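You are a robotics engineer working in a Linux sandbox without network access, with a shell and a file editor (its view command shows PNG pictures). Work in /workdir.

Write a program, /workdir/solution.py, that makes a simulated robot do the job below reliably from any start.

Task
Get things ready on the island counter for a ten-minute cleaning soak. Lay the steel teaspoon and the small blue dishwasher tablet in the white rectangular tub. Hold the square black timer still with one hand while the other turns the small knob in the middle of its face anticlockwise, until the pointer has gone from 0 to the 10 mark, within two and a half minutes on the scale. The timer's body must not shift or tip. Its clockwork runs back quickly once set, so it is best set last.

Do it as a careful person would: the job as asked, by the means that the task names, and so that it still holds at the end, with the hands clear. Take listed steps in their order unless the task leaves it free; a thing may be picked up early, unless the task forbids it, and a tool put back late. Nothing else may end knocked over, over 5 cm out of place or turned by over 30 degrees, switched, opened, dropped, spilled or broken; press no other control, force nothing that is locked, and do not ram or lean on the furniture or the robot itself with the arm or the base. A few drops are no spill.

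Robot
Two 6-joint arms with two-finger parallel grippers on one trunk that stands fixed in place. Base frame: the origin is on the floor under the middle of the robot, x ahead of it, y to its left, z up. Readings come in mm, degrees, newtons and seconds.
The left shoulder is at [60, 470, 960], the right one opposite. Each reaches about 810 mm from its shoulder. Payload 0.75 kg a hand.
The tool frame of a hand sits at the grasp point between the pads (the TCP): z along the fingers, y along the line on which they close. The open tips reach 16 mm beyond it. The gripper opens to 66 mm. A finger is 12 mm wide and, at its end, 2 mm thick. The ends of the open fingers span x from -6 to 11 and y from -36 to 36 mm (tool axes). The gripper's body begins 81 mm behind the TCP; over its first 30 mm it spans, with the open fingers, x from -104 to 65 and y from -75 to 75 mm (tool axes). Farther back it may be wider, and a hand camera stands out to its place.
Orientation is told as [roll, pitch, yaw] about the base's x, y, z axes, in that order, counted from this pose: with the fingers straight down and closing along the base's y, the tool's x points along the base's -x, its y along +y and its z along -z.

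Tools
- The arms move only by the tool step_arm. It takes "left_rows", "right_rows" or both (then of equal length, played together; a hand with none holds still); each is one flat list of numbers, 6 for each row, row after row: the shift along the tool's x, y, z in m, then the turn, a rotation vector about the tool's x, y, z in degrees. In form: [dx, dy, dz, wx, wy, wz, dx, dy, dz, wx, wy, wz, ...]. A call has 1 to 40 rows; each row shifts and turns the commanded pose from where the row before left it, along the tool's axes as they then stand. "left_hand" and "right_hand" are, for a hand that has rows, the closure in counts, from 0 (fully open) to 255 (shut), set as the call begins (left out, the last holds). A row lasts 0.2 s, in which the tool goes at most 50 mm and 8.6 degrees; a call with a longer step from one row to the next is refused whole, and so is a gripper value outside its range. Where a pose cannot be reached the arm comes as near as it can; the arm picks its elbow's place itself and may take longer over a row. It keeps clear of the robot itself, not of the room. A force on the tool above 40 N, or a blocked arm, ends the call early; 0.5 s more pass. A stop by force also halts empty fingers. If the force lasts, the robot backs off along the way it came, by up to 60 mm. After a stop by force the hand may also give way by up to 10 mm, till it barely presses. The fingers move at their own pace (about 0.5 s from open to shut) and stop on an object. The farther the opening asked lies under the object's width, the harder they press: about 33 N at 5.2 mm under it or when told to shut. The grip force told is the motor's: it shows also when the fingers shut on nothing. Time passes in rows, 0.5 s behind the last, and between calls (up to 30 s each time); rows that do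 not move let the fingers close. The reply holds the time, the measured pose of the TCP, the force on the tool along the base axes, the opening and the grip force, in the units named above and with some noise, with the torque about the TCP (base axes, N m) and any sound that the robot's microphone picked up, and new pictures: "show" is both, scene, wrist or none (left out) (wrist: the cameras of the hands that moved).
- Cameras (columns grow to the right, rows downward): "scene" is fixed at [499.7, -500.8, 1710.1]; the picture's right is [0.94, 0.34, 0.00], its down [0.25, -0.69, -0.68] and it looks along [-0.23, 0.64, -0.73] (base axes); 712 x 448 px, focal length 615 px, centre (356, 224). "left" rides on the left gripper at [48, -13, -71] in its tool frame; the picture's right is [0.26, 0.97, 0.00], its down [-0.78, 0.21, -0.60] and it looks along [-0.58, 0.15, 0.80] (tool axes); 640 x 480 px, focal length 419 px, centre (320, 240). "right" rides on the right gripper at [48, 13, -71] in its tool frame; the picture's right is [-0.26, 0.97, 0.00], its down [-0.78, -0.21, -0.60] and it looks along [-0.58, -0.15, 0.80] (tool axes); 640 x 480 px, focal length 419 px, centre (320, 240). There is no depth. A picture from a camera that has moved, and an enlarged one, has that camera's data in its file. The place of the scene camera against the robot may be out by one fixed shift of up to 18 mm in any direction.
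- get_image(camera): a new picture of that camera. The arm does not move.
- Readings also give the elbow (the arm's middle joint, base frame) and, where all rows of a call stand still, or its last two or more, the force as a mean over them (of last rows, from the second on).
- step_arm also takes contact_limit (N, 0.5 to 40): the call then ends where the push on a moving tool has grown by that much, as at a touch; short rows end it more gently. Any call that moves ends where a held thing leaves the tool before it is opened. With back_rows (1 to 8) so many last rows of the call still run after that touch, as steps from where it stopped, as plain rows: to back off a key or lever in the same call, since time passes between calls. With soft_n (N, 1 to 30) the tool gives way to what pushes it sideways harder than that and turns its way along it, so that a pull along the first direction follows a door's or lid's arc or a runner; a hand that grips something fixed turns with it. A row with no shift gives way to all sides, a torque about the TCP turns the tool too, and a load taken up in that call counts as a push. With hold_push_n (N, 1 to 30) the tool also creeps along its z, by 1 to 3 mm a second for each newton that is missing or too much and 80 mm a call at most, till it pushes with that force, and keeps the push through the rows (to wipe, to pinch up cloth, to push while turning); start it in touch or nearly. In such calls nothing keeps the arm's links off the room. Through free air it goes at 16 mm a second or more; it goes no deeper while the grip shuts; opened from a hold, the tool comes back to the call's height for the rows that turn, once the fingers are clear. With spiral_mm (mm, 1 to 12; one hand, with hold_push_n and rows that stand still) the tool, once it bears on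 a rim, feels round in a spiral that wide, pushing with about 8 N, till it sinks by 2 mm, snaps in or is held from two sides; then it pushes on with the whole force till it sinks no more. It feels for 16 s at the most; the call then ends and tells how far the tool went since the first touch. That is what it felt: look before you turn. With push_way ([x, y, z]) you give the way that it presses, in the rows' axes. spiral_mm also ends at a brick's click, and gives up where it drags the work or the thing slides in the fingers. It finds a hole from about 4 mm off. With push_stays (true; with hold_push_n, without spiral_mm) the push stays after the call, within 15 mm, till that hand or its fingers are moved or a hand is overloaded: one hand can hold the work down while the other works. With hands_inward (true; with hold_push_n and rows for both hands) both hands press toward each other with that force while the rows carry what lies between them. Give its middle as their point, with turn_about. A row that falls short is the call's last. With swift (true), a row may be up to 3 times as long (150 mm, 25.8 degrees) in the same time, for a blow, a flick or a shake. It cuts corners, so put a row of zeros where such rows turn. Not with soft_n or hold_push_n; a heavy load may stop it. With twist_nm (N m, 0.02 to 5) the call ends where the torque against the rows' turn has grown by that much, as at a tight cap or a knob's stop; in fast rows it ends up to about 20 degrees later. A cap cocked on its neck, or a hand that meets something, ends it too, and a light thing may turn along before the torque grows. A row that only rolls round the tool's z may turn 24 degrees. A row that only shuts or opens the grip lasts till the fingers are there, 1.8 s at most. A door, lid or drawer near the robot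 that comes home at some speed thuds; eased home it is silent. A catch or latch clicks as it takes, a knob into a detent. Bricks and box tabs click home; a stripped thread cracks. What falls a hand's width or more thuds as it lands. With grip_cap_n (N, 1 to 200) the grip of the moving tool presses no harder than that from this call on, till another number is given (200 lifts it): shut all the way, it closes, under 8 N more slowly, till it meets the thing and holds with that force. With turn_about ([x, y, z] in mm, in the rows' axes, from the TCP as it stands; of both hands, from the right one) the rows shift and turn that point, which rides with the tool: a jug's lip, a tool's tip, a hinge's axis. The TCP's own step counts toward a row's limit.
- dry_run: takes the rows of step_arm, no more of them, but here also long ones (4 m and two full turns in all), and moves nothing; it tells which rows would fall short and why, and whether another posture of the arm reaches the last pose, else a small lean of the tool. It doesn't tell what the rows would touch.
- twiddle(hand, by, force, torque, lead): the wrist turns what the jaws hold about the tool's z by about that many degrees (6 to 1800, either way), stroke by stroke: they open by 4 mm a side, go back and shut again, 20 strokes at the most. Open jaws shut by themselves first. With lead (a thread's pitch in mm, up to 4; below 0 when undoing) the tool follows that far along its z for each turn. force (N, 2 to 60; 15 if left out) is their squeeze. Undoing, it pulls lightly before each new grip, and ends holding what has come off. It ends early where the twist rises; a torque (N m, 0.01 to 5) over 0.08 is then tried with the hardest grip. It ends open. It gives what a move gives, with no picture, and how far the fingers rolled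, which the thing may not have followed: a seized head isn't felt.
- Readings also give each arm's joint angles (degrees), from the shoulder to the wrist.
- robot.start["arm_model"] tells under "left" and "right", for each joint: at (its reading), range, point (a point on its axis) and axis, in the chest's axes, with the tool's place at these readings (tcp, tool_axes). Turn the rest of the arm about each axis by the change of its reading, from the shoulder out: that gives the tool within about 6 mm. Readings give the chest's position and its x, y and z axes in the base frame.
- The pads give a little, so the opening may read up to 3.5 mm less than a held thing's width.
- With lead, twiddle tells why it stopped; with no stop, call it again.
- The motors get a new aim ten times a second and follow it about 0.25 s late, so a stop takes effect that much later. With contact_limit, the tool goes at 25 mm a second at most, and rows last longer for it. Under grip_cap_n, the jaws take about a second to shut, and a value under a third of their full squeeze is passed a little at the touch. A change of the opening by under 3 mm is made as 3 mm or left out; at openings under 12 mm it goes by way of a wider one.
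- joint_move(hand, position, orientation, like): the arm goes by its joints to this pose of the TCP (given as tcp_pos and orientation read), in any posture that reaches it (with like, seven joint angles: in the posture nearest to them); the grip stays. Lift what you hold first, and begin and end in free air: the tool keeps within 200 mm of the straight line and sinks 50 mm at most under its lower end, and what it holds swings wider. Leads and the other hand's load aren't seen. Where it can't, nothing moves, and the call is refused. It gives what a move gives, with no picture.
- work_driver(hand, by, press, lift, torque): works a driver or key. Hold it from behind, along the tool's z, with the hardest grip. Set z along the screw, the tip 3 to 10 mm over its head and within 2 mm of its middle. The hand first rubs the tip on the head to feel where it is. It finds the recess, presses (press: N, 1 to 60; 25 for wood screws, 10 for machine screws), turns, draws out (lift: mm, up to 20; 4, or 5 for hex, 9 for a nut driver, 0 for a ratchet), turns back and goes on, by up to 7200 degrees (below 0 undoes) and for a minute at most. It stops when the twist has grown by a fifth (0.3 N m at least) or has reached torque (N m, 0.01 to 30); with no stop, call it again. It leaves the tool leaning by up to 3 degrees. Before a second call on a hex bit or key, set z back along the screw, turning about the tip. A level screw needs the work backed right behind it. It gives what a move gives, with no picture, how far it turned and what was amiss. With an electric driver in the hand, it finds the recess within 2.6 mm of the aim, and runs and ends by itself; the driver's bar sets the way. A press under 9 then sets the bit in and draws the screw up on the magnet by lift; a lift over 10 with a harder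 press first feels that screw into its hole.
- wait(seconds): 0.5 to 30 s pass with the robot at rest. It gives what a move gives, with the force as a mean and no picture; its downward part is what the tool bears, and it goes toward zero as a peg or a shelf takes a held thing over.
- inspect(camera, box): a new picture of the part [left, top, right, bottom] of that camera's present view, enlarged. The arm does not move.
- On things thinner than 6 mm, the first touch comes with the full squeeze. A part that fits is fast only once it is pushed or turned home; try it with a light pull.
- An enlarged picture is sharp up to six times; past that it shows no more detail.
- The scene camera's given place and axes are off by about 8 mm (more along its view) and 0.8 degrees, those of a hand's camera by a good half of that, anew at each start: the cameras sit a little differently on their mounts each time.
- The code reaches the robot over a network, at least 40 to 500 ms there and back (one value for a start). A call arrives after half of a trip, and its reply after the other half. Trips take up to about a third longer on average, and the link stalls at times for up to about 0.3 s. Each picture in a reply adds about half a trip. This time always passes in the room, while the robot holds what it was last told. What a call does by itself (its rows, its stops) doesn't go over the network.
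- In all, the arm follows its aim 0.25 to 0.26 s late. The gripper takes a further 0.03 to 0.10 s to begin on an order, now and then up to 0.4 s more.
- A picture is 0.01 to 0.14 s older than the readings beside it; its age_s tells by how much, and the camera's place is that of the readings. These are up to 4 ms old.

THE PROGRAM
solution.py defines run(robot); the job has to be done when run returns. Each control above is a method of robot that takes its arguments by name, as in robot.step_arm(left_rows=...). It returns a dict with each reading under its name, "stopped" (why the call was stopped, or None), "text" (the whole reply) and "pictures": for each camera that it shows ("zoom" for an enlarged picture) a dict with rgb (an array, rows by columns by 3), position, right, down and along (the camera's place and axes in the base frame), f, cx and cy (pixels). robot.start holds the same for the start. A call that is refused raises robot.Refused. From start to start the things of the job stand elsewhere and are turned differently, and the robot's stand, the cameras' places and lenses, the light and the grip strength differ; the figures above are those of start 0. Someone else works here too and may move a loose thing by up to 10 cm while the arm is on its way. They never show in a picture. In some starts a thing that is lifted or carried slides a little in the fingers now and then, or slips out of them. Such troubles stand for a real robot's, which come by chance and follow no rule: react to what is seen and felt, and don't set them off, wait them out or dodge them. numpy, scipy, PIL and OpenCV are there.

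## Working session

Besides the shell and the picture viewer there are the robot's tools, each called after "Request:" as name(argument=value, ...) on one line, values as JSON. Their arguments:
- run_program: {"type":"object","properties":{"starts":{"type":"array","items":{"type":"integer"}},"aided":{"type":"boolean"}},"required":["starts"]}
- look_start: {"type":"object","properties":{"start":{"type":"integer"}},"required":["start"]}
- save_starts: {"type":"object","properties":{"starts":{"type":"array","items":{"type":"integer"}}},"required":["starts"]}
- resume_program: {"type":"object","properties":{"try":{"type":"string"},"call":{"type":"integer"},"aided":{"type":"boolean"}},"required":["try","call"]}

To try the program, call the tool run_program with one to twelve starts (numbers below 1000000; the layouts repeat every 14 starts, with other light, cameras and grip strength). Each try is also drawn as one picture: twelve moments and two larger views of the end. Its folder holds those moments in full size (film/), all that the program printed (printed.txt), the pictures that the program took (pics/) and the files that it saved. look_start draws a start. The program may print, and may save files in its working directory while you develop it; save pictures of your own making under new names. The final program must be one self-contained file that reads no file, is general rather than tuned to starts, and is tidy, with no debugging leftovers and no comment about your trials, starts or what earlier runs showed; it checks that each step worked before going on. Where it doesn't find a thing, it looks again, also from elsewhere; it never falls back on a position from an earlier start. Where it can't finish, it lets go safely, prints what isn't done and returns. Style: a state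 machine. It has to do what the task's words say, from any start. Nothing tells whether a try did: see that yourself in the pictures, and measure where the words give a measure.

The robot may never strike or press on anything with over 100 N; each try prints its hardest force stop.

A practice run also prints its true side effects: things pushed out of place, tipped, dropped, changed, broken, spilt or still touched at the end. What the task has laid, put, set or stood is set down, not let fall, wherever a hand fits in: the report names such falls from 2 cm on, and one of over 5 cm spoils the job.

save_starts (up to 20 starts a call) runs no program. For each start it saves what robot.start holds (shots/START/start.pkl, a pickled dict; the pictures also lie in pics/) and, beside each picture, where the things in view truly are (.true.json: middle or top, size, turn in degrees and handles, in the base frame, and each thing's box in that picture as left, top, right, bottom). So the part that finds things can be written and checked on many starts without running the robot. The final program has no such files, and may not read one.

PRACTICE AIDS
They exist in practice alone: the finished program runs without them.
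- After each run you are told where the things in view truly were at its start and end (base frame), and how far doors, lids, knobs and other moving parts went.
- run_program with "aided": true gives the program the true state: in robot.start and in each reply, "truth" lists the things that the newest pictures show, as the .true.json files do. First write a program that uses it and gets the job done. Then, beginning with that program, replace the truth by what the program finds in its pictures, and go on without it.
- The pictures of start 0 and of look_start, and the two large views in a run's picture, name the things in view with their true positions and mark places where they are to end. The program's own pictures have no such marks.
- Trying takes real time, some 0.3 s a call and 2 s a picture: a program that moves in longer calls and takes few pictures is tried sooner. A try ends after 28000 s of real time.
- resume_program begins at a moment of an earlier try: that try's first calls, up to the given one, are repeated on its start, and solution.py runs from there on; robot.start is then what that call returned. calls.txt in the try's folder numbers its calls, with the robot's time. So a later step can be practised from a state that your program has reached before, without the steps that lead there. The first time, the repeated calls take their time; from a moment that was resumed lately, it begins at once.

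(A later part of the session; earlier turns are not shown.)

```bash
cd /workdir; ls -la . src dev; wc -l src/*; cat src/p1_geometry.py src/p2_shapes.py
```

```text
.:
total 44
drwxr-xr-x  9 agent agent 4096 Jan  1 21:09 .
drwxr-xr-x 22 root  root  4096 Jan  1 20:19 ..
drwxr-xr-x  2 agent agent 4096 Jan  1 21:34 dev
drwxr-xr-x  2 agent agent 4096 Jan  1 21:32 my
drwxr-xr-x  2 agent agent 4096 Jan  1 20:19 pics
drwxr-xr-x 31 agent agent 4096 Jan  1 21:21 runs
drwxr-xr-x 26 agent agent 4096 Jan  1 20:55 shots
-rw-r--r--  1 agent agent 7148 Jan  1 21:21 solution.py
drwxr-xr-x  2 agent agent 4096 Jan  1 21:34 src
drwxr-xr-x  3 agent agent 4096 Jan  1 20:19 start0

dev:
total 300
drwxr-xr-x 2 agent agent   4096 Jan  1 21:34 .
drwxr-xr-x 9 agent agent   4096 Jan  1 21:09 ..
-rw-r--r-- 1 agent agent  44450 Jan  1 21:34 all.py
-rw-r--r-- 1 agent agent   5721 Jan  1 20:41 base.py
-rw-r--r-- 1 agent agent   1736 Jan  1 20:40 cal.py
-rw-r--r-- 1 agent agent   2083 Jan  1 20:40 cal2.py
-rw-r--r-- 1 agent agent 115403 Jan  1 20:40 calib.pkl
-rw-r--r-- 1 agent agent   3738 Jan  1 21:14 dims.py
-rw-r--r-- 1 agent agent   3814 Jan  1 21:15 dims2.py
-rw-r--r-- 1 agent agent   2822 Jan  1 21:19 dims3.py
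-rw-r--r-- 1 agent agent   1052 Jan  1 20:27 e1.py
-rw-r--r-- 1 agent agent    928 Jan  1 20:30 e2.py
-rw-r--r-- 1 agent agent    643 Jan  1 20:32 e3.py
-rw-r--r-- 1 agent agent   1990 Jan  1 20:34 e4.py
-rw-r--r-- 1 agent agent    711 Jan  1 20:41 e5.py
-rw-r--r-- 1 agent agent   1048 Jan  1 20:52 e6.py
-rw-r--r-- 1 agent agent    550 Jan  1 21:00 e7.py
-rw-r--r-- 1 agent agent   1427 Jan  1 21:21 e8.py
-rw-r--r-- 1 agent agent   4706 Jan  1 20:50 fing.py
-rw-r--r-- 1 agent agent   5887 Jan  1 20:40 fit0.py
-rw-r--r-- 1 agent agent    702 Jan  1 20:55 lay.py
-rw-r--r-- 1 agent agent   1447 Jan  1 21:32 lib.py
-rw-r--r-- 1 agent agent    456 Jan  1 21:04 mos.py
-rw-r--r-- 1 agent agent    796 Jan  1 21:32 ortho.py
-rw-r--r-- 1 agent agent    807 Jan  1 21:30 play.py
-rw-r--r-- 1 agent agent   1866 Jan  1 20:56 reach.py
-rw-r--r-- 1 agent agent    214 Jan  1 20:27 t.py
-rw-r--r-- 1 agent agent   1137 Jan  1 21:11 t1.py
-rw-r--r-- 1 agent agent    953 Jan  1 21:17 t2.py
-rw-r--r-- 1 agent agent    886 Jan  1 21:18 t3.py
-rw-r--r-- 1 agent agent   1382 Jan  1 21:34 t4.py
-rw-r--r-- 1 agent agent   1307 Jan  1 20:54 v.py
-rw-r--r-- 1 agent agent    314 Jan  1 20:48 v2.py
-rw-r--r-- 1 agent agent   2118 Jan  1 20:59 views.py

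src:
total 64
drwxr-xr-x 2 agent agent  4096 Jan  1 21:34 .
drwxr-xr-x 9 agent agent  4096 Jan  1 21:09 ..
-rw-r--r-- 1 agent agent  4728 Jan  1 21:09 p1_geometry.py
-rw-r--r-- 1 agent agent  5690 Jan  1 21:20 p2_shapes.py
-rw-r--r-- 1 agent agent 14151 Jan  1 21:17 p3_vision.py
-rw-r--r-- 1 agent agent  5382 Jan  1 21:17 p4_eyes.py
-rw-r--r-- 1 agent agent 14499 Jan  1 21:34 p5_plan.py
  123 src/p1_geometry.py
  118 src/p2_shapes.py
  263 src/p3_vision.py
  113 src/p4_eyes.py
  274 src/p5_plan.py
  891 total
"""Lay the teaspoon and the dishwasher tablet in the tub, then set the timer to ten minutes.

Lengths are in mm and angles in degrees; poses are 4 x 4 matrices. The hand cameras find the
things by their edges, and the same edges calibrate the arms. The job itself is the state machine
`Job` at the end of the file.
"""
import copy
from collections import namedtuple

import cv2
import numpy as np
from scipy.spatial import cKDTree
from scipy.spatial.transform import Rotation

# ------------------------------------------------------------------------------------ geometry

X, Y, Z = np.eye(3)


def frame(rotation=np.eye(3), origin=(0, 0, 0)):
    rotation, origin = np.asarray(rotation, float), np.asarray(origin, float)
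    pose = np.zeros(np.broadcast_shapes(rotation.shape[:-2], origin.shape[:-1]) + (4, 4))
    pose[..., :3, :3], pose[..., :3, 3], pose[..., 3, 3] = rotation, origin, 1
    return pose


def shift(x=0, y=0, z=0):
    return frame(origin=np.stack(np.broadcast_arrays(x, y, z), -1))


def spin(axis, degrees):
    """The pose that turns about a coordinate axis, given as 'x', 'y' or 'z'."""
    angle = np.radians(degrees)
    i, j = {"x": (1, 2), "y": (2, 0), "z": (0, 1)}[axis]
    pose = np.tile(np.eye(4), np.shape(angle) + (1, 1))
    pose[..., i, i] = pose[..., j, j] = np.cos(angle)
    pose[..., j, i], pose[..., i, j] = np.sin(angle), -np.sin(angle)
    return pose


def undo(pose):
    back = np.swapaxes(pose[..., :3, :3], -1, -2)
    return frame(back, -(back @ pose[..., :3, 3:])[..., 0])


def carry(pose, points):
    """Points (..., n, 3) of a pose's own frame, told in the outer frame."""
    return points @ np.swapaxes(pose[..., :3, :3], -1, -2) + pose[..., None, :3, 3]


def length(vectors):
    return np.linalg.norm(vectors, axis=-1)


def unit(vectors):
    return vectors / (length(vectors)[..., None] + 1e-12)


def wrap(angle, period=360):
    return (angle + period / 2) % period - period / 2


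def turn_vector(pose):
    return Rotation.from_matrix(pose[..., :3, :3]).as_rotvec(degrees=True)


def turn_matrix(vector):
    return Rotation.from_rotvec(vector, degrees=True).as_matrix()


def blend(start, end, fractions):
    """Poses on the straight way from one pose to another."""
    step, part = undo(start) @ end, np.asarray(fractions, float)[:, None]
    return start @ frame(turn_matrix(part * turn_vector(step)), part * step[:3, 3])


# ---------------------------------------------------------------------------------- kinematics

SIDE = {"left": 1, "right": -1}
OTHER = {"left": "right", "right": "left"}
SHOULDER = {hand: np.array([60.0, 470.0 * side, 960.0]) for hand, side in SIDE.items()}
UPPER_ARM, FOREARM, HAND, BEND = 305.85, 300.0, 199.8, 11.227
POINTING_DOWN = spin("y", 180)
FULL_OPENING = 66.0


def forward(hand, joints):
    """The tool's pose for joints (waist, shoulder, elbow, forearm roll, wrist pitch, wrist roll)."""
    q, side = np.moveaxis(np.asarray(joints, float), -1, 0), SIDE[hand]
    return (frame(origin=SHOULDER[hand]) @ spin("z", -side * q[0]) @ spin("y", q[1] + BEND)
            @ shift(z=UPPER_ARM) @ spin("y", q[2] - BEND) @ shift(z=FOREARM)
            @ spin("z", -side * q[3]) @ spin("y", q[4]) @ spin("z", -side * q[5]) @ shift(z=HAND))


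def inverse(hand, pose):
    """Joints for a pose; out of reach, the elbow's angle goes on falling below a straight arm's."""
    side = SIDE[hand]
    wrist = pose[..., :3, 3] - HAND * pose[..., :3, 2] - SHOULDER[hand]
    cosine = (length(wrist) ** 2 - UPPER_ARM ** 2 - FOREARM ** 2) / (2 * UPPER_ARM * FOREARM)
    fold = np.arccos(np.clip(cosine, -1, 1))
    lean = (np.arctan2(length(wrist[..., :2]), wrist[..., 2])
            - np.arctan2(FOREARM * np.sin(fold), UPPER_ARM + FOREARM * np.cos(fold)))
    waist = np.arctan2(wrist[..., 1], wrist[..., 0])
    m = spin("y", -np.degrees(lean + fold)) @ spin("z", -np.degrees(waist)) @ pose
    joints = np.degrees(np.stack([
        -side * waist, lean, fold - np.maximum(cosine - 1, 0),
        -side * np.arctan2(m[..., 1, 2], m[..., 0, 2]), np.arccos(np.clip(m[..., 2, 2], -1, 1)),
        -side * np.arctan2(m[..., 2, 1], -m[..., 2, 0])], -1))
    return joints + [0, -BEND, BEND, 0, 0, 0]


def elbow_place(hand, joints):
    q = np.moveaxis(np.asarray(joints, float), -1, 0)
    return SHOULDER[hand] + UPPER_ARM * (spin("z", -SIDE[hand] * q[0]) @ spin("y", q[1] + BEND))[..., :3, 2]


def camera_mount(hand):
    """The hand camera's nominal pose in the tool's frame; its axes are right, down and along."""
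    side = SIDE[hand]
    right, along = unit(np.array([[0.2614 * side, 0.9652, 0], [-0.5755, 0.1559 * side, 0.8028]]))
    return frame(np.column_stack([right, np.cross(along, right), along]), [48.3, -13 * side, -71])


# -------------------------------------------------------------------------------------- shapes
# Each thing's own frame lies under its middle, on the counter. The timer faces along its x, and
# the spoon's bowl points along its x.

COUNTER = 950.0
TUB = np.array([190.0, 130.0, 67.4])
TUB_WALL, TUB_CORNER = 4.0, 8.0
TABLET = np.array([36.0, 26.0, 16.0])
TIMER_SIDE, TIMER_DEPTH, TIMER_CORNER = 195.2, 44.2, 24.9
KNOB_RADIUS, KNOB_BACK, KNOB_FRONT = 12.0, 9.0, 19.0
DIAL = frame(np.column_stack([Y, Z, X]), [22.85, 0, 98])  # the middle of the timer's face, z outwards
SPOON = np.array([  # along the spoon: x, half width, height
    [-69, 0, 0.5], [-66.5, 4.9, 0.5], [-61, 6.4, 0.6], [-40, 5.8, 3.9], [-15, 3.7, 8], [5, 2.6, 10.5],
    [14, 2.8, 10.3], [21, 3.1, 7.5], [26, 6, 6.8], [34, 11.8, 6.1], [45, 14.3, 6.5], [56, 12.7, 7.8],
    [64, 6.5, 10.7], [68.6, 0, 11]])
FINGER_TIP = 17.5

# An edge is a row: point, tangent, the normals of the two faces that meet there (the second is zero
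# for a painted edge), the radius of its rounding, and its look.
POINT, TANGENT, FACE_A, FACE_B, RADIUS, LOOK = slice(0, 3), slice(3, 6), slice(6, 9), slice(9, 12), 12, 13
DARKER, EITHER, BRIGHTER, LINE = range(4)


def edge(start, end, face_a, face_b=None, radius=0.0, look=EITHER, pitch=6.0):
    """Probes along a straight edge; seen from `face_a`, a painted one has its inside on its left."""
    start, end = np.asarray(start, float), np.asarray(end, float)
    count = max(1, round(length(end - start) / pitch))
    if face_b is None:
        face_b, tangent = np.zeros(3), unit(end - start)
    else:
        tangent = np.cross(face_a, face_b)
    return np.array([np.r_[start + (end - start) * (k + 0.5) / count, tangent, face_a, face_b, radius, look]
                     for k in range(count)])


def ring(width, depth, corner, z):
    """A closed rounded rectangle, anticlockwise."""
    points = []
    for k, (sx, sy) in enumerate([(1, 1), (-1, 1), (-1, -1), (1, -1)]):
        for angle in np.radians(90 * k + np.linspace(0, 90, 2 + int(corner // 5))):
            points.append([sx * (width / 2 - corner) + corner * np.cos(angle),
                           sy * (depth / 2 - corner) + corner * np.sin(angle), z])
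    return np.array(points + points[:1])


def rim(points, cap, outwards, radius, look, pitch):
    """The edge between a flat cap and the walls that stand along an anticlockwise ring."""
    return np.vstack([edge(a, b, cap, outwards * unit(np.cross(b - a, Z)), radius, look, pitch)
                      for a, b in zip(points, points[1:]) if length(b - a) > 0.1])


def box_edges(width, depth, low, high, corner, bevel, look, pitch):
    inner = width - 2 * bevel, depth - 2 * bevel, corner - bevel
    edges = [rim(ring(*inner, high - bevel), Z, 1, bevel, look, pitch),
             rim(ring(*inner, low + bevel), -Z, 1, bevel, look, pitch)]
    for sx in (-1, 1):
        for sy in (-1, 1):
            x, y = sx * (width / 2 - corner), sy * (depth / 2 - corner)
            edges.append(edge([x, y, low + bevel], [x, y, high - bevel], sx * X, sy * Y, corner, look, pitch))
    return np.vstack(edges)


def painted(points, look, pitch):
    """The outline of a patch that faces up, given anticlockwise."""
    return np.vstack([edge(a, b, Z, None, 0, look, pitch) for a, b in zip(points, points[1:])])


def placed(pose, edges):
    edges = edges.copy()
    edges[:, POINT] = carry(pose, edges[:, POINT])
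    for part in (TANGENT, FACE_A, FACE_B):
        edges[:, part] = edges[:, part] @ pose[:3, :3].T
    return edges


def timer_edges():
    angles = np.radians(np.arange(17) * 22.5)
    circle = np.column_stack([np.cos(angles), np.sin(angles), 0 * angles]).round(9)
    marks = [edge(way * 47.5, way * 55, Z, None, 0, LINE, 4) for way in spin("z", np.arange(1, 12) * 30)[:, :3, 1]]
    body = box_edges(TIMER_SIDE, TIMER_SIDE, -TIMER_DEPTH / 2, TIMER_DEPTH / 2, TIMER_CORNER, 3.9, DARKER, 8)
    face = np.vstack([painted(88.9 * np.sign(circle) * np.abs(circle) ** 0.316, BRIGHTER, 8), *marks])
    edges = np.vstack([placed(shift(-DIAL[0, 3]) @ DIAL, body), placed(DIAL, face)])
    return edges[edges[:, 2] > 7]  # the foot and the shadow hide the lowest edges


def tub_edges():
    half = TUB_WALL / 2
    lip = ring(TUB[0] - TUB_WALL, TUB[1] - TUB_WALL, TUB_CORNER - half, TUB[2] - half)
    return np.vstack([box_edges(*TUB[:2], 1, TUB[2], TUB_CORNER, half, EITHER, 6), rim(lip, Z, -1, half, EITHER, 6)])


def spoon_edges():
    return painted(np.vstack([SPOON * [1, -1, 1], SPOON[-2::-1]]), EITHER, 4)


def finger_edges(opening):
    edges = []
    for side in (-1, 1):
        corners = np.array([[14.4, 17.2, -18], [7, 1.7, 18], [7, 0, 18], [-3, 0, 18], [-20, 4.7, -30]])
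        corners = ((corners + [0, opening / 2, 0]) * [1, side, 1])
        facing = unit(np.array([1, -0.3 * side, -0.5]))
        edges += [edge(*corners[k:k + 2][::side], facing, None, 0, DARKER, pitch) for k, pitch in ((0, 3), (2, 1.5), (3, 3))]
    return np.vstack(edges)


EDGES = {"timer": timer_edges(), "tub": tub_edges(), "spoon": spoon_edges(),
         "tablet": box_edges(35.4, 25.4, 10.2, 15.2, 3, 1.8, BRIGHTER, 2)}  # the tablet's blue top
HULLS = {"timer": carry(DIAL, np.vstack([ring(TIMER_SIDE, TIMER_SIDE, TIMER_CORNER, z) for z in (0, -TIMER_DEPTH)])),
         "tub": np.vstack([ring(*TUB[:2], TUB_CORNER, z) for z in (0, TUB[2])])}
SYMMETRY = {"timer": 360, "tub": 180, "spoon": 360, "tablet": 180}


def lying(place, rest=0.0):
    """The pose of a thing at place = (x, y, yaw) that rests so high above the counter."""
    place = np.asarray(place, float)
    return shift(place[..., 0], place[..., 1], COUNTER + rest) @ spin("z", place[..., 2])
```

```bash
cd /workdir; cat src/p3_vision.py src/p4_eyes.py
```

```text
# -------------------------------------------------------------------------------------- vision

FAINTEST = {"timer": 0.06, "tub": 0.015, "spoon": 0.025, "tablet": 0.03, "fingers": 0.03}  # edge contrast
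WAYS = 16


def sample(image, pixels):
    flat = (pixels - 0.5).astype(np.float32).reshape(len(pixels), -1, 2)
    values = cv2.remap(image, flat[..., 0], flat[..., 1], cv2.INTER_LINEAR, borderMode=cv2.BORDER_REPLICATE)
    return values.reshape(pixels.shape[:-1] + (-1,))


class View:
    """A hand camera's picture with the readings that belong to it."""

    def __init__(self, hand, picture, joints, opening):
        self.hand, self.joints, self.opening = hand, joints, opening
        self.rgb = picture["rgb"].astype(np.float32)
        self.focal, self.centre = float(picture["f"]), np.array([picture["cx"], picture["cy"]], float)
        self.size = np.array(self.rgb.shape[1::-1])
        self.scale = cv2.GaussianBlur(self.rgb.mean(2), (0, 0), 2.5) + 25

    def signal(self, name):
        if name == "tablet":
            return self.rgb[..., 2:] - self.rgb[..., :1]
        if name in ("tub", "spoon"):
            return self.rgb / np.float32(np.sqrt(3))
        return self.rgb.mean(2, keepdims=True)

    def pixels(self, points):
        """Where points of the camera's frame show."""
        return self.centre + self.focal * points[..., :2] / np.maximum(points[..., 2:], 5)

    def free_of(self, solids, margin=4):
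        """A mask of the picture outside some convex solids, given as points of the camera's frame."""
        mask = np.ones(self.rgb.shape[:2], np.uint8)
        for solid in solids:
            ahead = solid[solid[:, 2] > 10]
            if len(ahead) > 2:
                cv2.fillConvexPoly(mask, cv2.convexHull(self.pixels(ahead).round().astype(np.int32)), 0)
        return cv2.erode(mask, np.ones((2 * margin + 1,) * 2, np.uint8), borderValue=0)

    def shows(self, mask, points):
        """Which points of the camera's frame lie in the mask."""
        column, row = np.moveaxis(np.clip(self.pixels(points), 0, self.size - 1).astype(int), -1, 0)
        return (mask[row, column] > 0) & (points[..., 2] > 10)


class EdgeMatcher:
    """Scores many guesses at once by how well a thing's edges would lie on those of a picture."""

    def __init__(self, view, name, edges, mask, zoom=1.0):
        def resized(image):
            return cv2.resize(image, None, fx=zoom, fy=zoom, interpolation=cv2.INTER_AREA)

        edges = edges[edges[:, LOOK] != LINE]
        self.edges = edges[np.linspace(0, len(edges) - 1, min(len(edges), 130)).astype(int)].astype(np.float32)
        self.focal, self.centre = view.focal * zoom, view.centre * zoom
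        self.mask, scale = resized(mask), resized(view.scale)
        signal = cv2.GaussianBlur(resized(view.signal(name)), (0, 0), 0.8)
        gx, gy = (np.atleast_3d(cv2.Sobel(signal, -1, *order, scale=0.125)) for order in ((1, 0), (0, 1)))
        xx, xy, yy = (gx * gx).sum(2), (gx * gy).sum(2), (gy * gy).sum(2)
        total = xx + yy + (FAINTEST[name] * scale) ** 2
        self.responses = []
        for angle in np.arange(WAYS) * 2 * np.pi / WAYS:
            c, s = float(np.cos(angle)), float(np.sin(angle))
            response = ((c * c * xx + 2 * c * s * xy + s * s * yy) / total) ** 2 * self.mask
            self.responses.append(response if gx.shape[2] > 1 else response * (c * gx + s * gy > 0)[..., 0])
        self.tables = {}

    def table(self, slack):
        if slack not in self.tables:
            disc = cv2.getStructuringElement(cv2.MORPH_ELLIPSE, (2 * slack + 1,) * 2)
            spread = np.array([cv2.blur(cv2.dilate(r, disc), (slack | 1,) * 2) for r in self.responses])
            table = (spread - 0.4 * spread.mean(0) - 0.25) * self.mask
            self.tables[slack] = np.pad(table, ((0, 0), (1, 1), (1, 1))).astype(np.float32)
        return self.tables[slack]

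    def score(self, poses, slack):
        """`poses` are poses of the thing in the camera's frame; `slack` is in pixels."""
        table, e = self.table(slack), self.edges
        poses, eyes = poses.astype(np.float32), undo(poses)[:, :3, 3].astype(np.float32)
        points = e[:, POINT] + e[:, RADIUS, None] * unit(e[:, FACE_A] + e[:, FACE_B])
        lifted = np.vstack([points.T, np.ones(len(e), np.float32)])
        front_a, front_b = (eyes @ e[:, face].T > (points * e[:, face]).sum(1) for face in (FACE_A, FACE_B))
        gain = np.float32(self.focal) / np.maximum(poses[:, 2] @ lifted, 5)
        column, row = (np.clip(poses[:, k] @ lifted * gain + np.float32(self.centre[k] + 1), 0,
                               table.shape[2 - k] - 1).astype(np.int32) for k in (0, 1))
        lines = np.hstack([np.cross(points, e[:, TANGENT]), e[:, TANGENT]]).T
        nx, ny = (np.hstack([poses[:, k, :3], np.cross(eyes, poses[:, k, :3])]) @ lines for k in (0, 1))
        way = (np.arctan2(ny, nx) * np.float32(WAYS / 2 / np.pi) + np.float32(WAYS + 0.5)).astype(np.int32)
        way = (way + WAYS // 2 * (front_b != (e[:, LOOK] == BRIGHTER))) % WAYS
        return (table.ravel()[(way * table.shape[1] + row) * table.shape[2] + column] * (front_a != front_b)).sum(1)


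def best_guesses(score, low, high, step, rng, count=4):
    """A few well separated peaks of score(guesses, slack), sought from coarse to fine."""
    low, high, step = (np.asarray(v, float) for v in (low, high, step))
    axes = [np.linspace(a, b, 1 + int(np.ceil((b - a) / d))) for a, b, d in zip(low, high, step)]
    guesses = np.stack(np.meshgrid(*axes), -1).reshape(-1, len(step))
    for slack, keep, spread in ((7, 150, 0.5), (4, 100, 0.3), (2, 50, 0.15), (2, 1000, 0)):
        scores = np.concatenate([score(guesses[k:k + 1000], slack) for k in range(0, len(guesses), 1000)])
        best = guesses[np.argsort(-scores)[:keep]]
        guesses = np.vstack([best, (best + spread * step * rng.normal(size=(20,) + best.shape)).reshape(-1, len(step))])
    peaks = []
    for guess in best:
        if len(peaks) < count and all(np.abs((guess - peak) / step).max() > 1.5 for peak in peaks):
            peaks.append(guess)
    return peaks


def outline(edges, pose):
    """The edge points that show from a camera, their outward normals in its picture, and their looks."""
    rays = edges[:, POINT] - undo(pose)[:3, 3]
    front_a, front_b = ((rays * edges[:, face]).sum(1) < 0 for face in (FACE_A, FACE_B))
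    normals = unit(np.cross(rays, edges[:, TANGENT])) * np.where(front_a, 1, -1)[:, None]
    grazing = ~edges[:, FACE_B].any(1) & ((unit(rays) * edges[:, FACE_A]).sum(1) > -0.2)
    shown = (front_a != front_b) & ~grazing
    points = edges[:, POINT] + edges[:, RADIUS, None] * normals
    return points[shown], unit(normals[shown] @ pose[:2, :3].T), edges[shown, LOOK]


def edge_offsets(view, name, signal, pixels, normals, looks, reach):
    """How far along its normal each edge lies from where it is expected, and whether it is there."""
    steps = np.arange(-reach - 2.5, reach + 2.6, 0.5)
    across = normals[:, ::-1] * [1, -1]
    profile = sample(signal, pixels[:, None, None] + steps[:, None, None] * normals[:, None, None]
                     + np.array([-1.5, 0, 1.5])[:, None] * across[:, None, None]).mean(2)
    slope = (profile[:, 6:-2] - profile[:, 2:-6]) / 2
    groove = (profile[:, 8:] + profile[:, :-8])[..., 0] / 2 - profile[:, 4:-4, 0]
    looks = looks[:, None]
    strength = np.select([looks == DARKER, looks == BRIGHTER, looks == LINE],
                         [slope[..., 0], -slope[..., 0], groove], length(slope))
    before, here, after = strength[:, :-2], strength[:, 1:-1], strength[:, 2:]
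    steps = steps[5:-5]
    merit = here * (here >= before) * (here >= after) * np.exp(-(steps / reach) ** 2)
    at = np.arange(len(merit)), merit.argmax(1)
    offsets = steps[at[1]] + 0.25 * (before[at] - after[at]) / np.minimum(before[at] - 2 * here[at] + after[at], -1e-6)
    return offsets, (merit[at] > 0) & (here[at] > FAINTEST[name] * sample(view.scale, pixels)[:, 0])


# ---------------------------------------------------------------------------------- estimation

# An arm's errors: joint offsets and the shoulder's shift, the same again for the part that changes
# with the posture, and the camera's shift and turn on its mount.
STEADY, PASSING, MOUNT = slice(0, 9), slice(9, 18), slice(18, 24)
ARM_SPREAD = np.r_[0.6, 0.4, 0.4, 2.3, 2, 2, 7, 6, 4, [0.05] * 3, [0.1] * 3, [0.5] * 3, [4] * 3, [0.25] * 3]
SLOTS = {"left": np.arange(24), "right": np.arange(24, 48), "fingers": np.arange(0),
         **{name: 48 + 3 * k + np.arange(3) for k, name in enumerate(EDGES)}}


class Fit(namedtuple("Fit", "belief hits probes surprise")):
    """How a thing's edges matched a picture, and the belief that follows from it."""

    @property
    def merit(self):
        return self.hits - 0.7 * self.probes - 0.5 * self.surprise

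    @property
    def good(self):
        return self.hits >= 25 and self.merit > 2 and self.surprise < 25


class Belief:
    """A Kalman filter over the errors of both arms and the places (x, y, yaw) of the things."""

    def __init__(self):
        self.state = np.zeros(48 + 3 * len(EDGES))
        self.cover = np.diag(np.r_[ARM_SPREAD, ARM_SPREAD, np.ones(3 * len(EDGES))] ** 2)
        self.rest = {}  # height above the counter of each thing whose place is known
        self.last_joints = {hand: np.zeros(6) for hand in SIDE}

    def place(self, name):
        return self.state[SLOTS[name]].copy()

    def pose(self, name):
        return lying(self.place(name), self.rest[name])

    def assume(self, name, place, rest=0.0, spread=15.0):
        """Forget what is known of a thing, and take it to be about here."""
        slots = SLOTS[name]
        self.state[slots], self.rest[name] = place, rest
        self.cover[slots], self.cover[:, slots] = 0, 0
        self.cover[slots, slots] = spread ** 2

    def loosen(self, name, spread):
        self.cover[SLOTS[name], SLOTS[name]] += spread ** 2

    def move_on(self, view):
        """Let the posture's own share of an arm's errors fade with the way that the arm has gone."""
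        kept = 0.95 * np.exp(-length(view.joints - self.last_joints[view.hand]) / 60)
        slots = SLOTS[view.hand][PASSING]
        self.state[slots] *= kept
        self.cover[slots] *= kept
        self.cover[:, slots] *= kept
        self.cover[slots, slots] += (1 - kept ** 2) * ARM_SPREAD[PASSING] ** 2
        self.last_joints[view.hand] = view.joints

    def _errors(self, hand, state=None):
        arm = (self.state if state is None else state)[..., SLOTS[hand]]
        both = arm[..., STEADY] + arm[..., PASSING]
        return both[..., :6], both[..., 6:], arm[..., MOUNT]

    def tool(self, hand, joints, state=None):
        """Where the tool truly is at these joint readings."""
        offsets, moved, _ = self._errors(hand, state)
        return frame(origin=moved) @ forward(hand, joints + offsets)

    def joints(self, hand, pose):
        """The joint readings at which the tool truly has this pose."""
        offsets, moved, _ = self._errors(hand)
        return inverse(hand, frame(origin=-moved) @ pose) - offsets

    def mount(self, hand, state=None):
        error, nominal = self._errors(hand, state)[2], camera_mount(hand)
        return frame(turn_matrix(error[..., 3:]) @ nominal[:3, :3], nominal[:3, 3] + error[..., :3])

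    def camera(self, view, state=None):
        return self.tool(view.hand, view.joints, state) @ self.mount(view.hand, state)

    def seen_from(self, view, name, state):
        """The pose of a thing, or of the fingers, in the camera's frame."""
        if name == "fingers":
            return undo(self.mount(view.hand, state))
        return undo(self.camera(view, state)) @ lying(state[..., SLOTS[name]], self.rest[name])

    def fit(self, view, name, mask, guess=None):
        """Pull the estimate onto a thing's edges in a picture. This belief stays as it is."""
        edges = finger_edges(view.opening) if name == "fingers" else EDGES[name]
        slots, state, signal = np.r_[SLOTS[view.hand], SLOTS[name]], self.state.copy(), view.signal(name)
        if guess is not None:
            state[SLOTS[name]] = guess
        nudges = np.vstack([np.zeros(len(state)), np.eye(len(state))[slots] * 0.01])
        prior = self.cover[np.ix_(slots, slots)]
        for reach in (7, 4, 2.5, 2, 2):
            poses = self.seen_from(view, name, state + nudges)
            points, normals, looks = outline(edges, poses[0])
            shown = view.shows(mask, carry(poses[0], points))
            if shown.sum() < 12:
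                return Fit(self, 0, shown.sum(), 0.0)
            points, normals, looks = carry(poses, points[shown]), normals[shown], looks[shown]
            pixels = view.pixels(points)
            noise = np.hypot(0.7, 0.3 * view.focal / points[0, :, 2])
            reach *= np.median(noise) / 0.7
            offsets, found = edge_offsets(view, name, signal, pixels[0], normals, looks, reach)
            slopes = ((pixels[1:] - pixels[0]) * normals).sum(-1).T / 0.01
            wanted, misses = offsets + slopes @ (state - self.state)[slots], offsets
            for _ in range(4):
                weights = found / noise ** 2 / (1 + (3 * misses / reach) ** 2) ** 2
                weights /= max(1.0, found.sum() / 50)  # neighbouring probes share their errors
                information = slopes.T @ (slopes * weights[:, None])
                gain = self.cover[:, slots] @ np.linalg.inv(np.eye(len(slots)) + information @ prior)
                change = gain @ (slopes.T @ (weights * wanted))
                misses = wanted - slopes @ change[slots]
            state = self.state + change
        result = copy.deepcopy(self)
        result.state, cover = state, self.cover - gain @ information @ self.cover[slots]
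        result.cover = (cover + cover.T) / 2
        result.debug = (pixels[0], normals, misses, found, noise, looks, carry(undo(poses[0]), points[0]), points[0, :, 2])
        return Fit(result, int((found & (np.abs(misses) < 1.2 * noise)).sum()), len(found),
                   float(change[slots] @ np.linalg.solve(prior, change[slots])))


WORK_AREA = np.array([[250.0, -380.0], [830.0, 440.0]])
GRID = {"timer": (12, 12, 10), "tub": (12, 12, 10), "spoon": (10, 10, 12), "tablet": (9, 9, 30)}


def finger_solids(opening):
    """Both fingers as clouds of corner points in the tool's frame."""
    corners = np.array([[7, 0, 18], [-3, 0, 18], [7, 2, 18], [-29, 7, -54], [-20, 9, -75], [-20, 28, -75],
                        [-29, 28, -54], [18, 25, -36], [28, 28, -50], [28, 7, -52]], float)
    return [(corners + [0, opening / 2, 0]) * [1, side, 1] for side in (-1, 1)]


class Eyes:
    """Finds the things in the hand cameras' pictures and keeps the belief up to date."""

    def __init__(self):
        self.belief = Belief()
        self.rng = np.random.default_rng(0)

    def calibrate_mount(self, views):
        """Place a camera on its mount by the open fingers, which stay sharp in the mean of its views."""
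        view = copy.copy(views[0])
        view.rgb = np.mean([v.rgb for v in views], 0)
        view.scale = np.mean([v.scale for v in views], 0)
        mask, nominal = view.free_of([]), camera_mount(view.hand)
        matcher = EdgeMatcher(view, "fingers", finger_edges(view.opening), mask, 0.5)
        guesses = best_guesses(lambda g, slack: matcher.score(undo(frame(origin=g) @ nominal), slack),
                               [-12] * 3, [12] * 3, [2, 2, 3], self.rng, 2)
        fits = []
        for guess in guesses:
            trial = copy.deepcopy(self.belief)
            trial.state[SLOTS[view.hand][MOUNT][:3]] = guess
            fits.append(trial.fit(view, "fingers", mask))
        best = max(fits, key=lambda fit: fit.hits)
        self.belief = best.belief
        return best

    def mask(self, view, name):
        """The part of a picture in which nothing that is known hides this thing."""
        belief = self.belief
        camera = belief.camera(view)
        solids = [carry(undo(belief.mount(view.hand)), finger) for finger in finger_solids(view.opening)]

        def distance(thing):
            return length(belief.place(thing)[:2] - camera[:2, 3]) if thing in belief.rest else np.inf

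        for other, hull in HULLS.items():
            if other != name and other in belief.rest and (name not in HULLS or distance(other) < distance(name)):
                solids.append(carry(undo(camera) @ belief.pose(other), hull))
        return view.free_of(solids)

    def guesses(self, views, name, low, high, rest=0.0):
        scorers = []
        for view in views:
            camera = self.belief.camera(view)
            zoom = min(1.0, 1.3 * (camera[2, 3] - COUNTER) / view.focal)
            scorers.append((EdgeMatcher(view, name, EDGES[name], self.mask(view, name), zoom), undo(camera)))

        def score(places, slack):
            poses = lying(places, rest)
            return sum(matcher.score(back @ poses, slack) for matcher, back in scorers)

        return best_guesses(score, low, high, GRID[name], self.rng)

    def discover(self, views, name):
        """Seek a large thing all over the counter, picture by picture, and take the clearest sight."""
        best = None
        for view in views:
            mask = self.mask(view, name)
            for guess in self.guesses([view], name, [*WORK_AREA[0], 0], [*WORK_AREA[1], SYMMETRY[name] - 10]):
                trial = copy.deepcopy(self.belief)
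                trial.move_on(view)
                trial.assume(name, guess)
                fit = trial.fit(view, name, mask)
                if fit.good and (best is None or fit.merit > best[0].merit):
                    best = fit, guess
            if best and best[0].merit > 30:
                break
        if best:
            self.belief.assume(name, best[0].belief.place(name), spread=40)
        return best is not None

    def follow(self, view, name, slack=0):
        """Fit a thing where it is believed to be, or up to `slack` mm from there."""
        belief, mask = self.belief, self.mask(view, name)
        fit = belief.fit(view, name, mask)
        if slack and not fit.good and fit.probes > 20:
            room = np.array([slack, slack, 10])
            guesses = self.guesses([view], name, belief.place(name) - room, belief.place(name) + room)
            fit = max((belief.fit(view, name, mask, guess) for guess in guesses), key=lambda f: f.merit)
        if fit.good:
            self.belief = fit.belief
        return fit

    def locate(self, views, name, low=None, high=None, rest=0.0):
        """Seek a thing in all the pictures at once; keep the place that they agree on best."""
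        if low is None:
            low, high = WORK_AREA
        guesses = self.guesses(views, name, [*low, 0], [*high, SYMMETRY[name] - GRID[name][2]], rest)
        if SYMMETRY[name] == 360:
            guesses += [guesses[0] + [0, 0, 180]]
        before, best = self.belief, (0, self.belief)
        for guess in guesses:
            self.belief, merits = copy.deepcopy(before), []
            self.belief.assume(name, guess, rest)
            for view in views:
                self.belief.move_on(view)
                fit = self.follow(view, name)
                merits.append(fit.merit if fit.good else min(0, 0.3 * fit.merit))
            LOG.append((name, guess, merits))
            best = max(best, (sum(merits), self.belief), key=lambda entry: entry[0])
        self.belief = best[1]
        return best[0] > 0
LOG=[]
```

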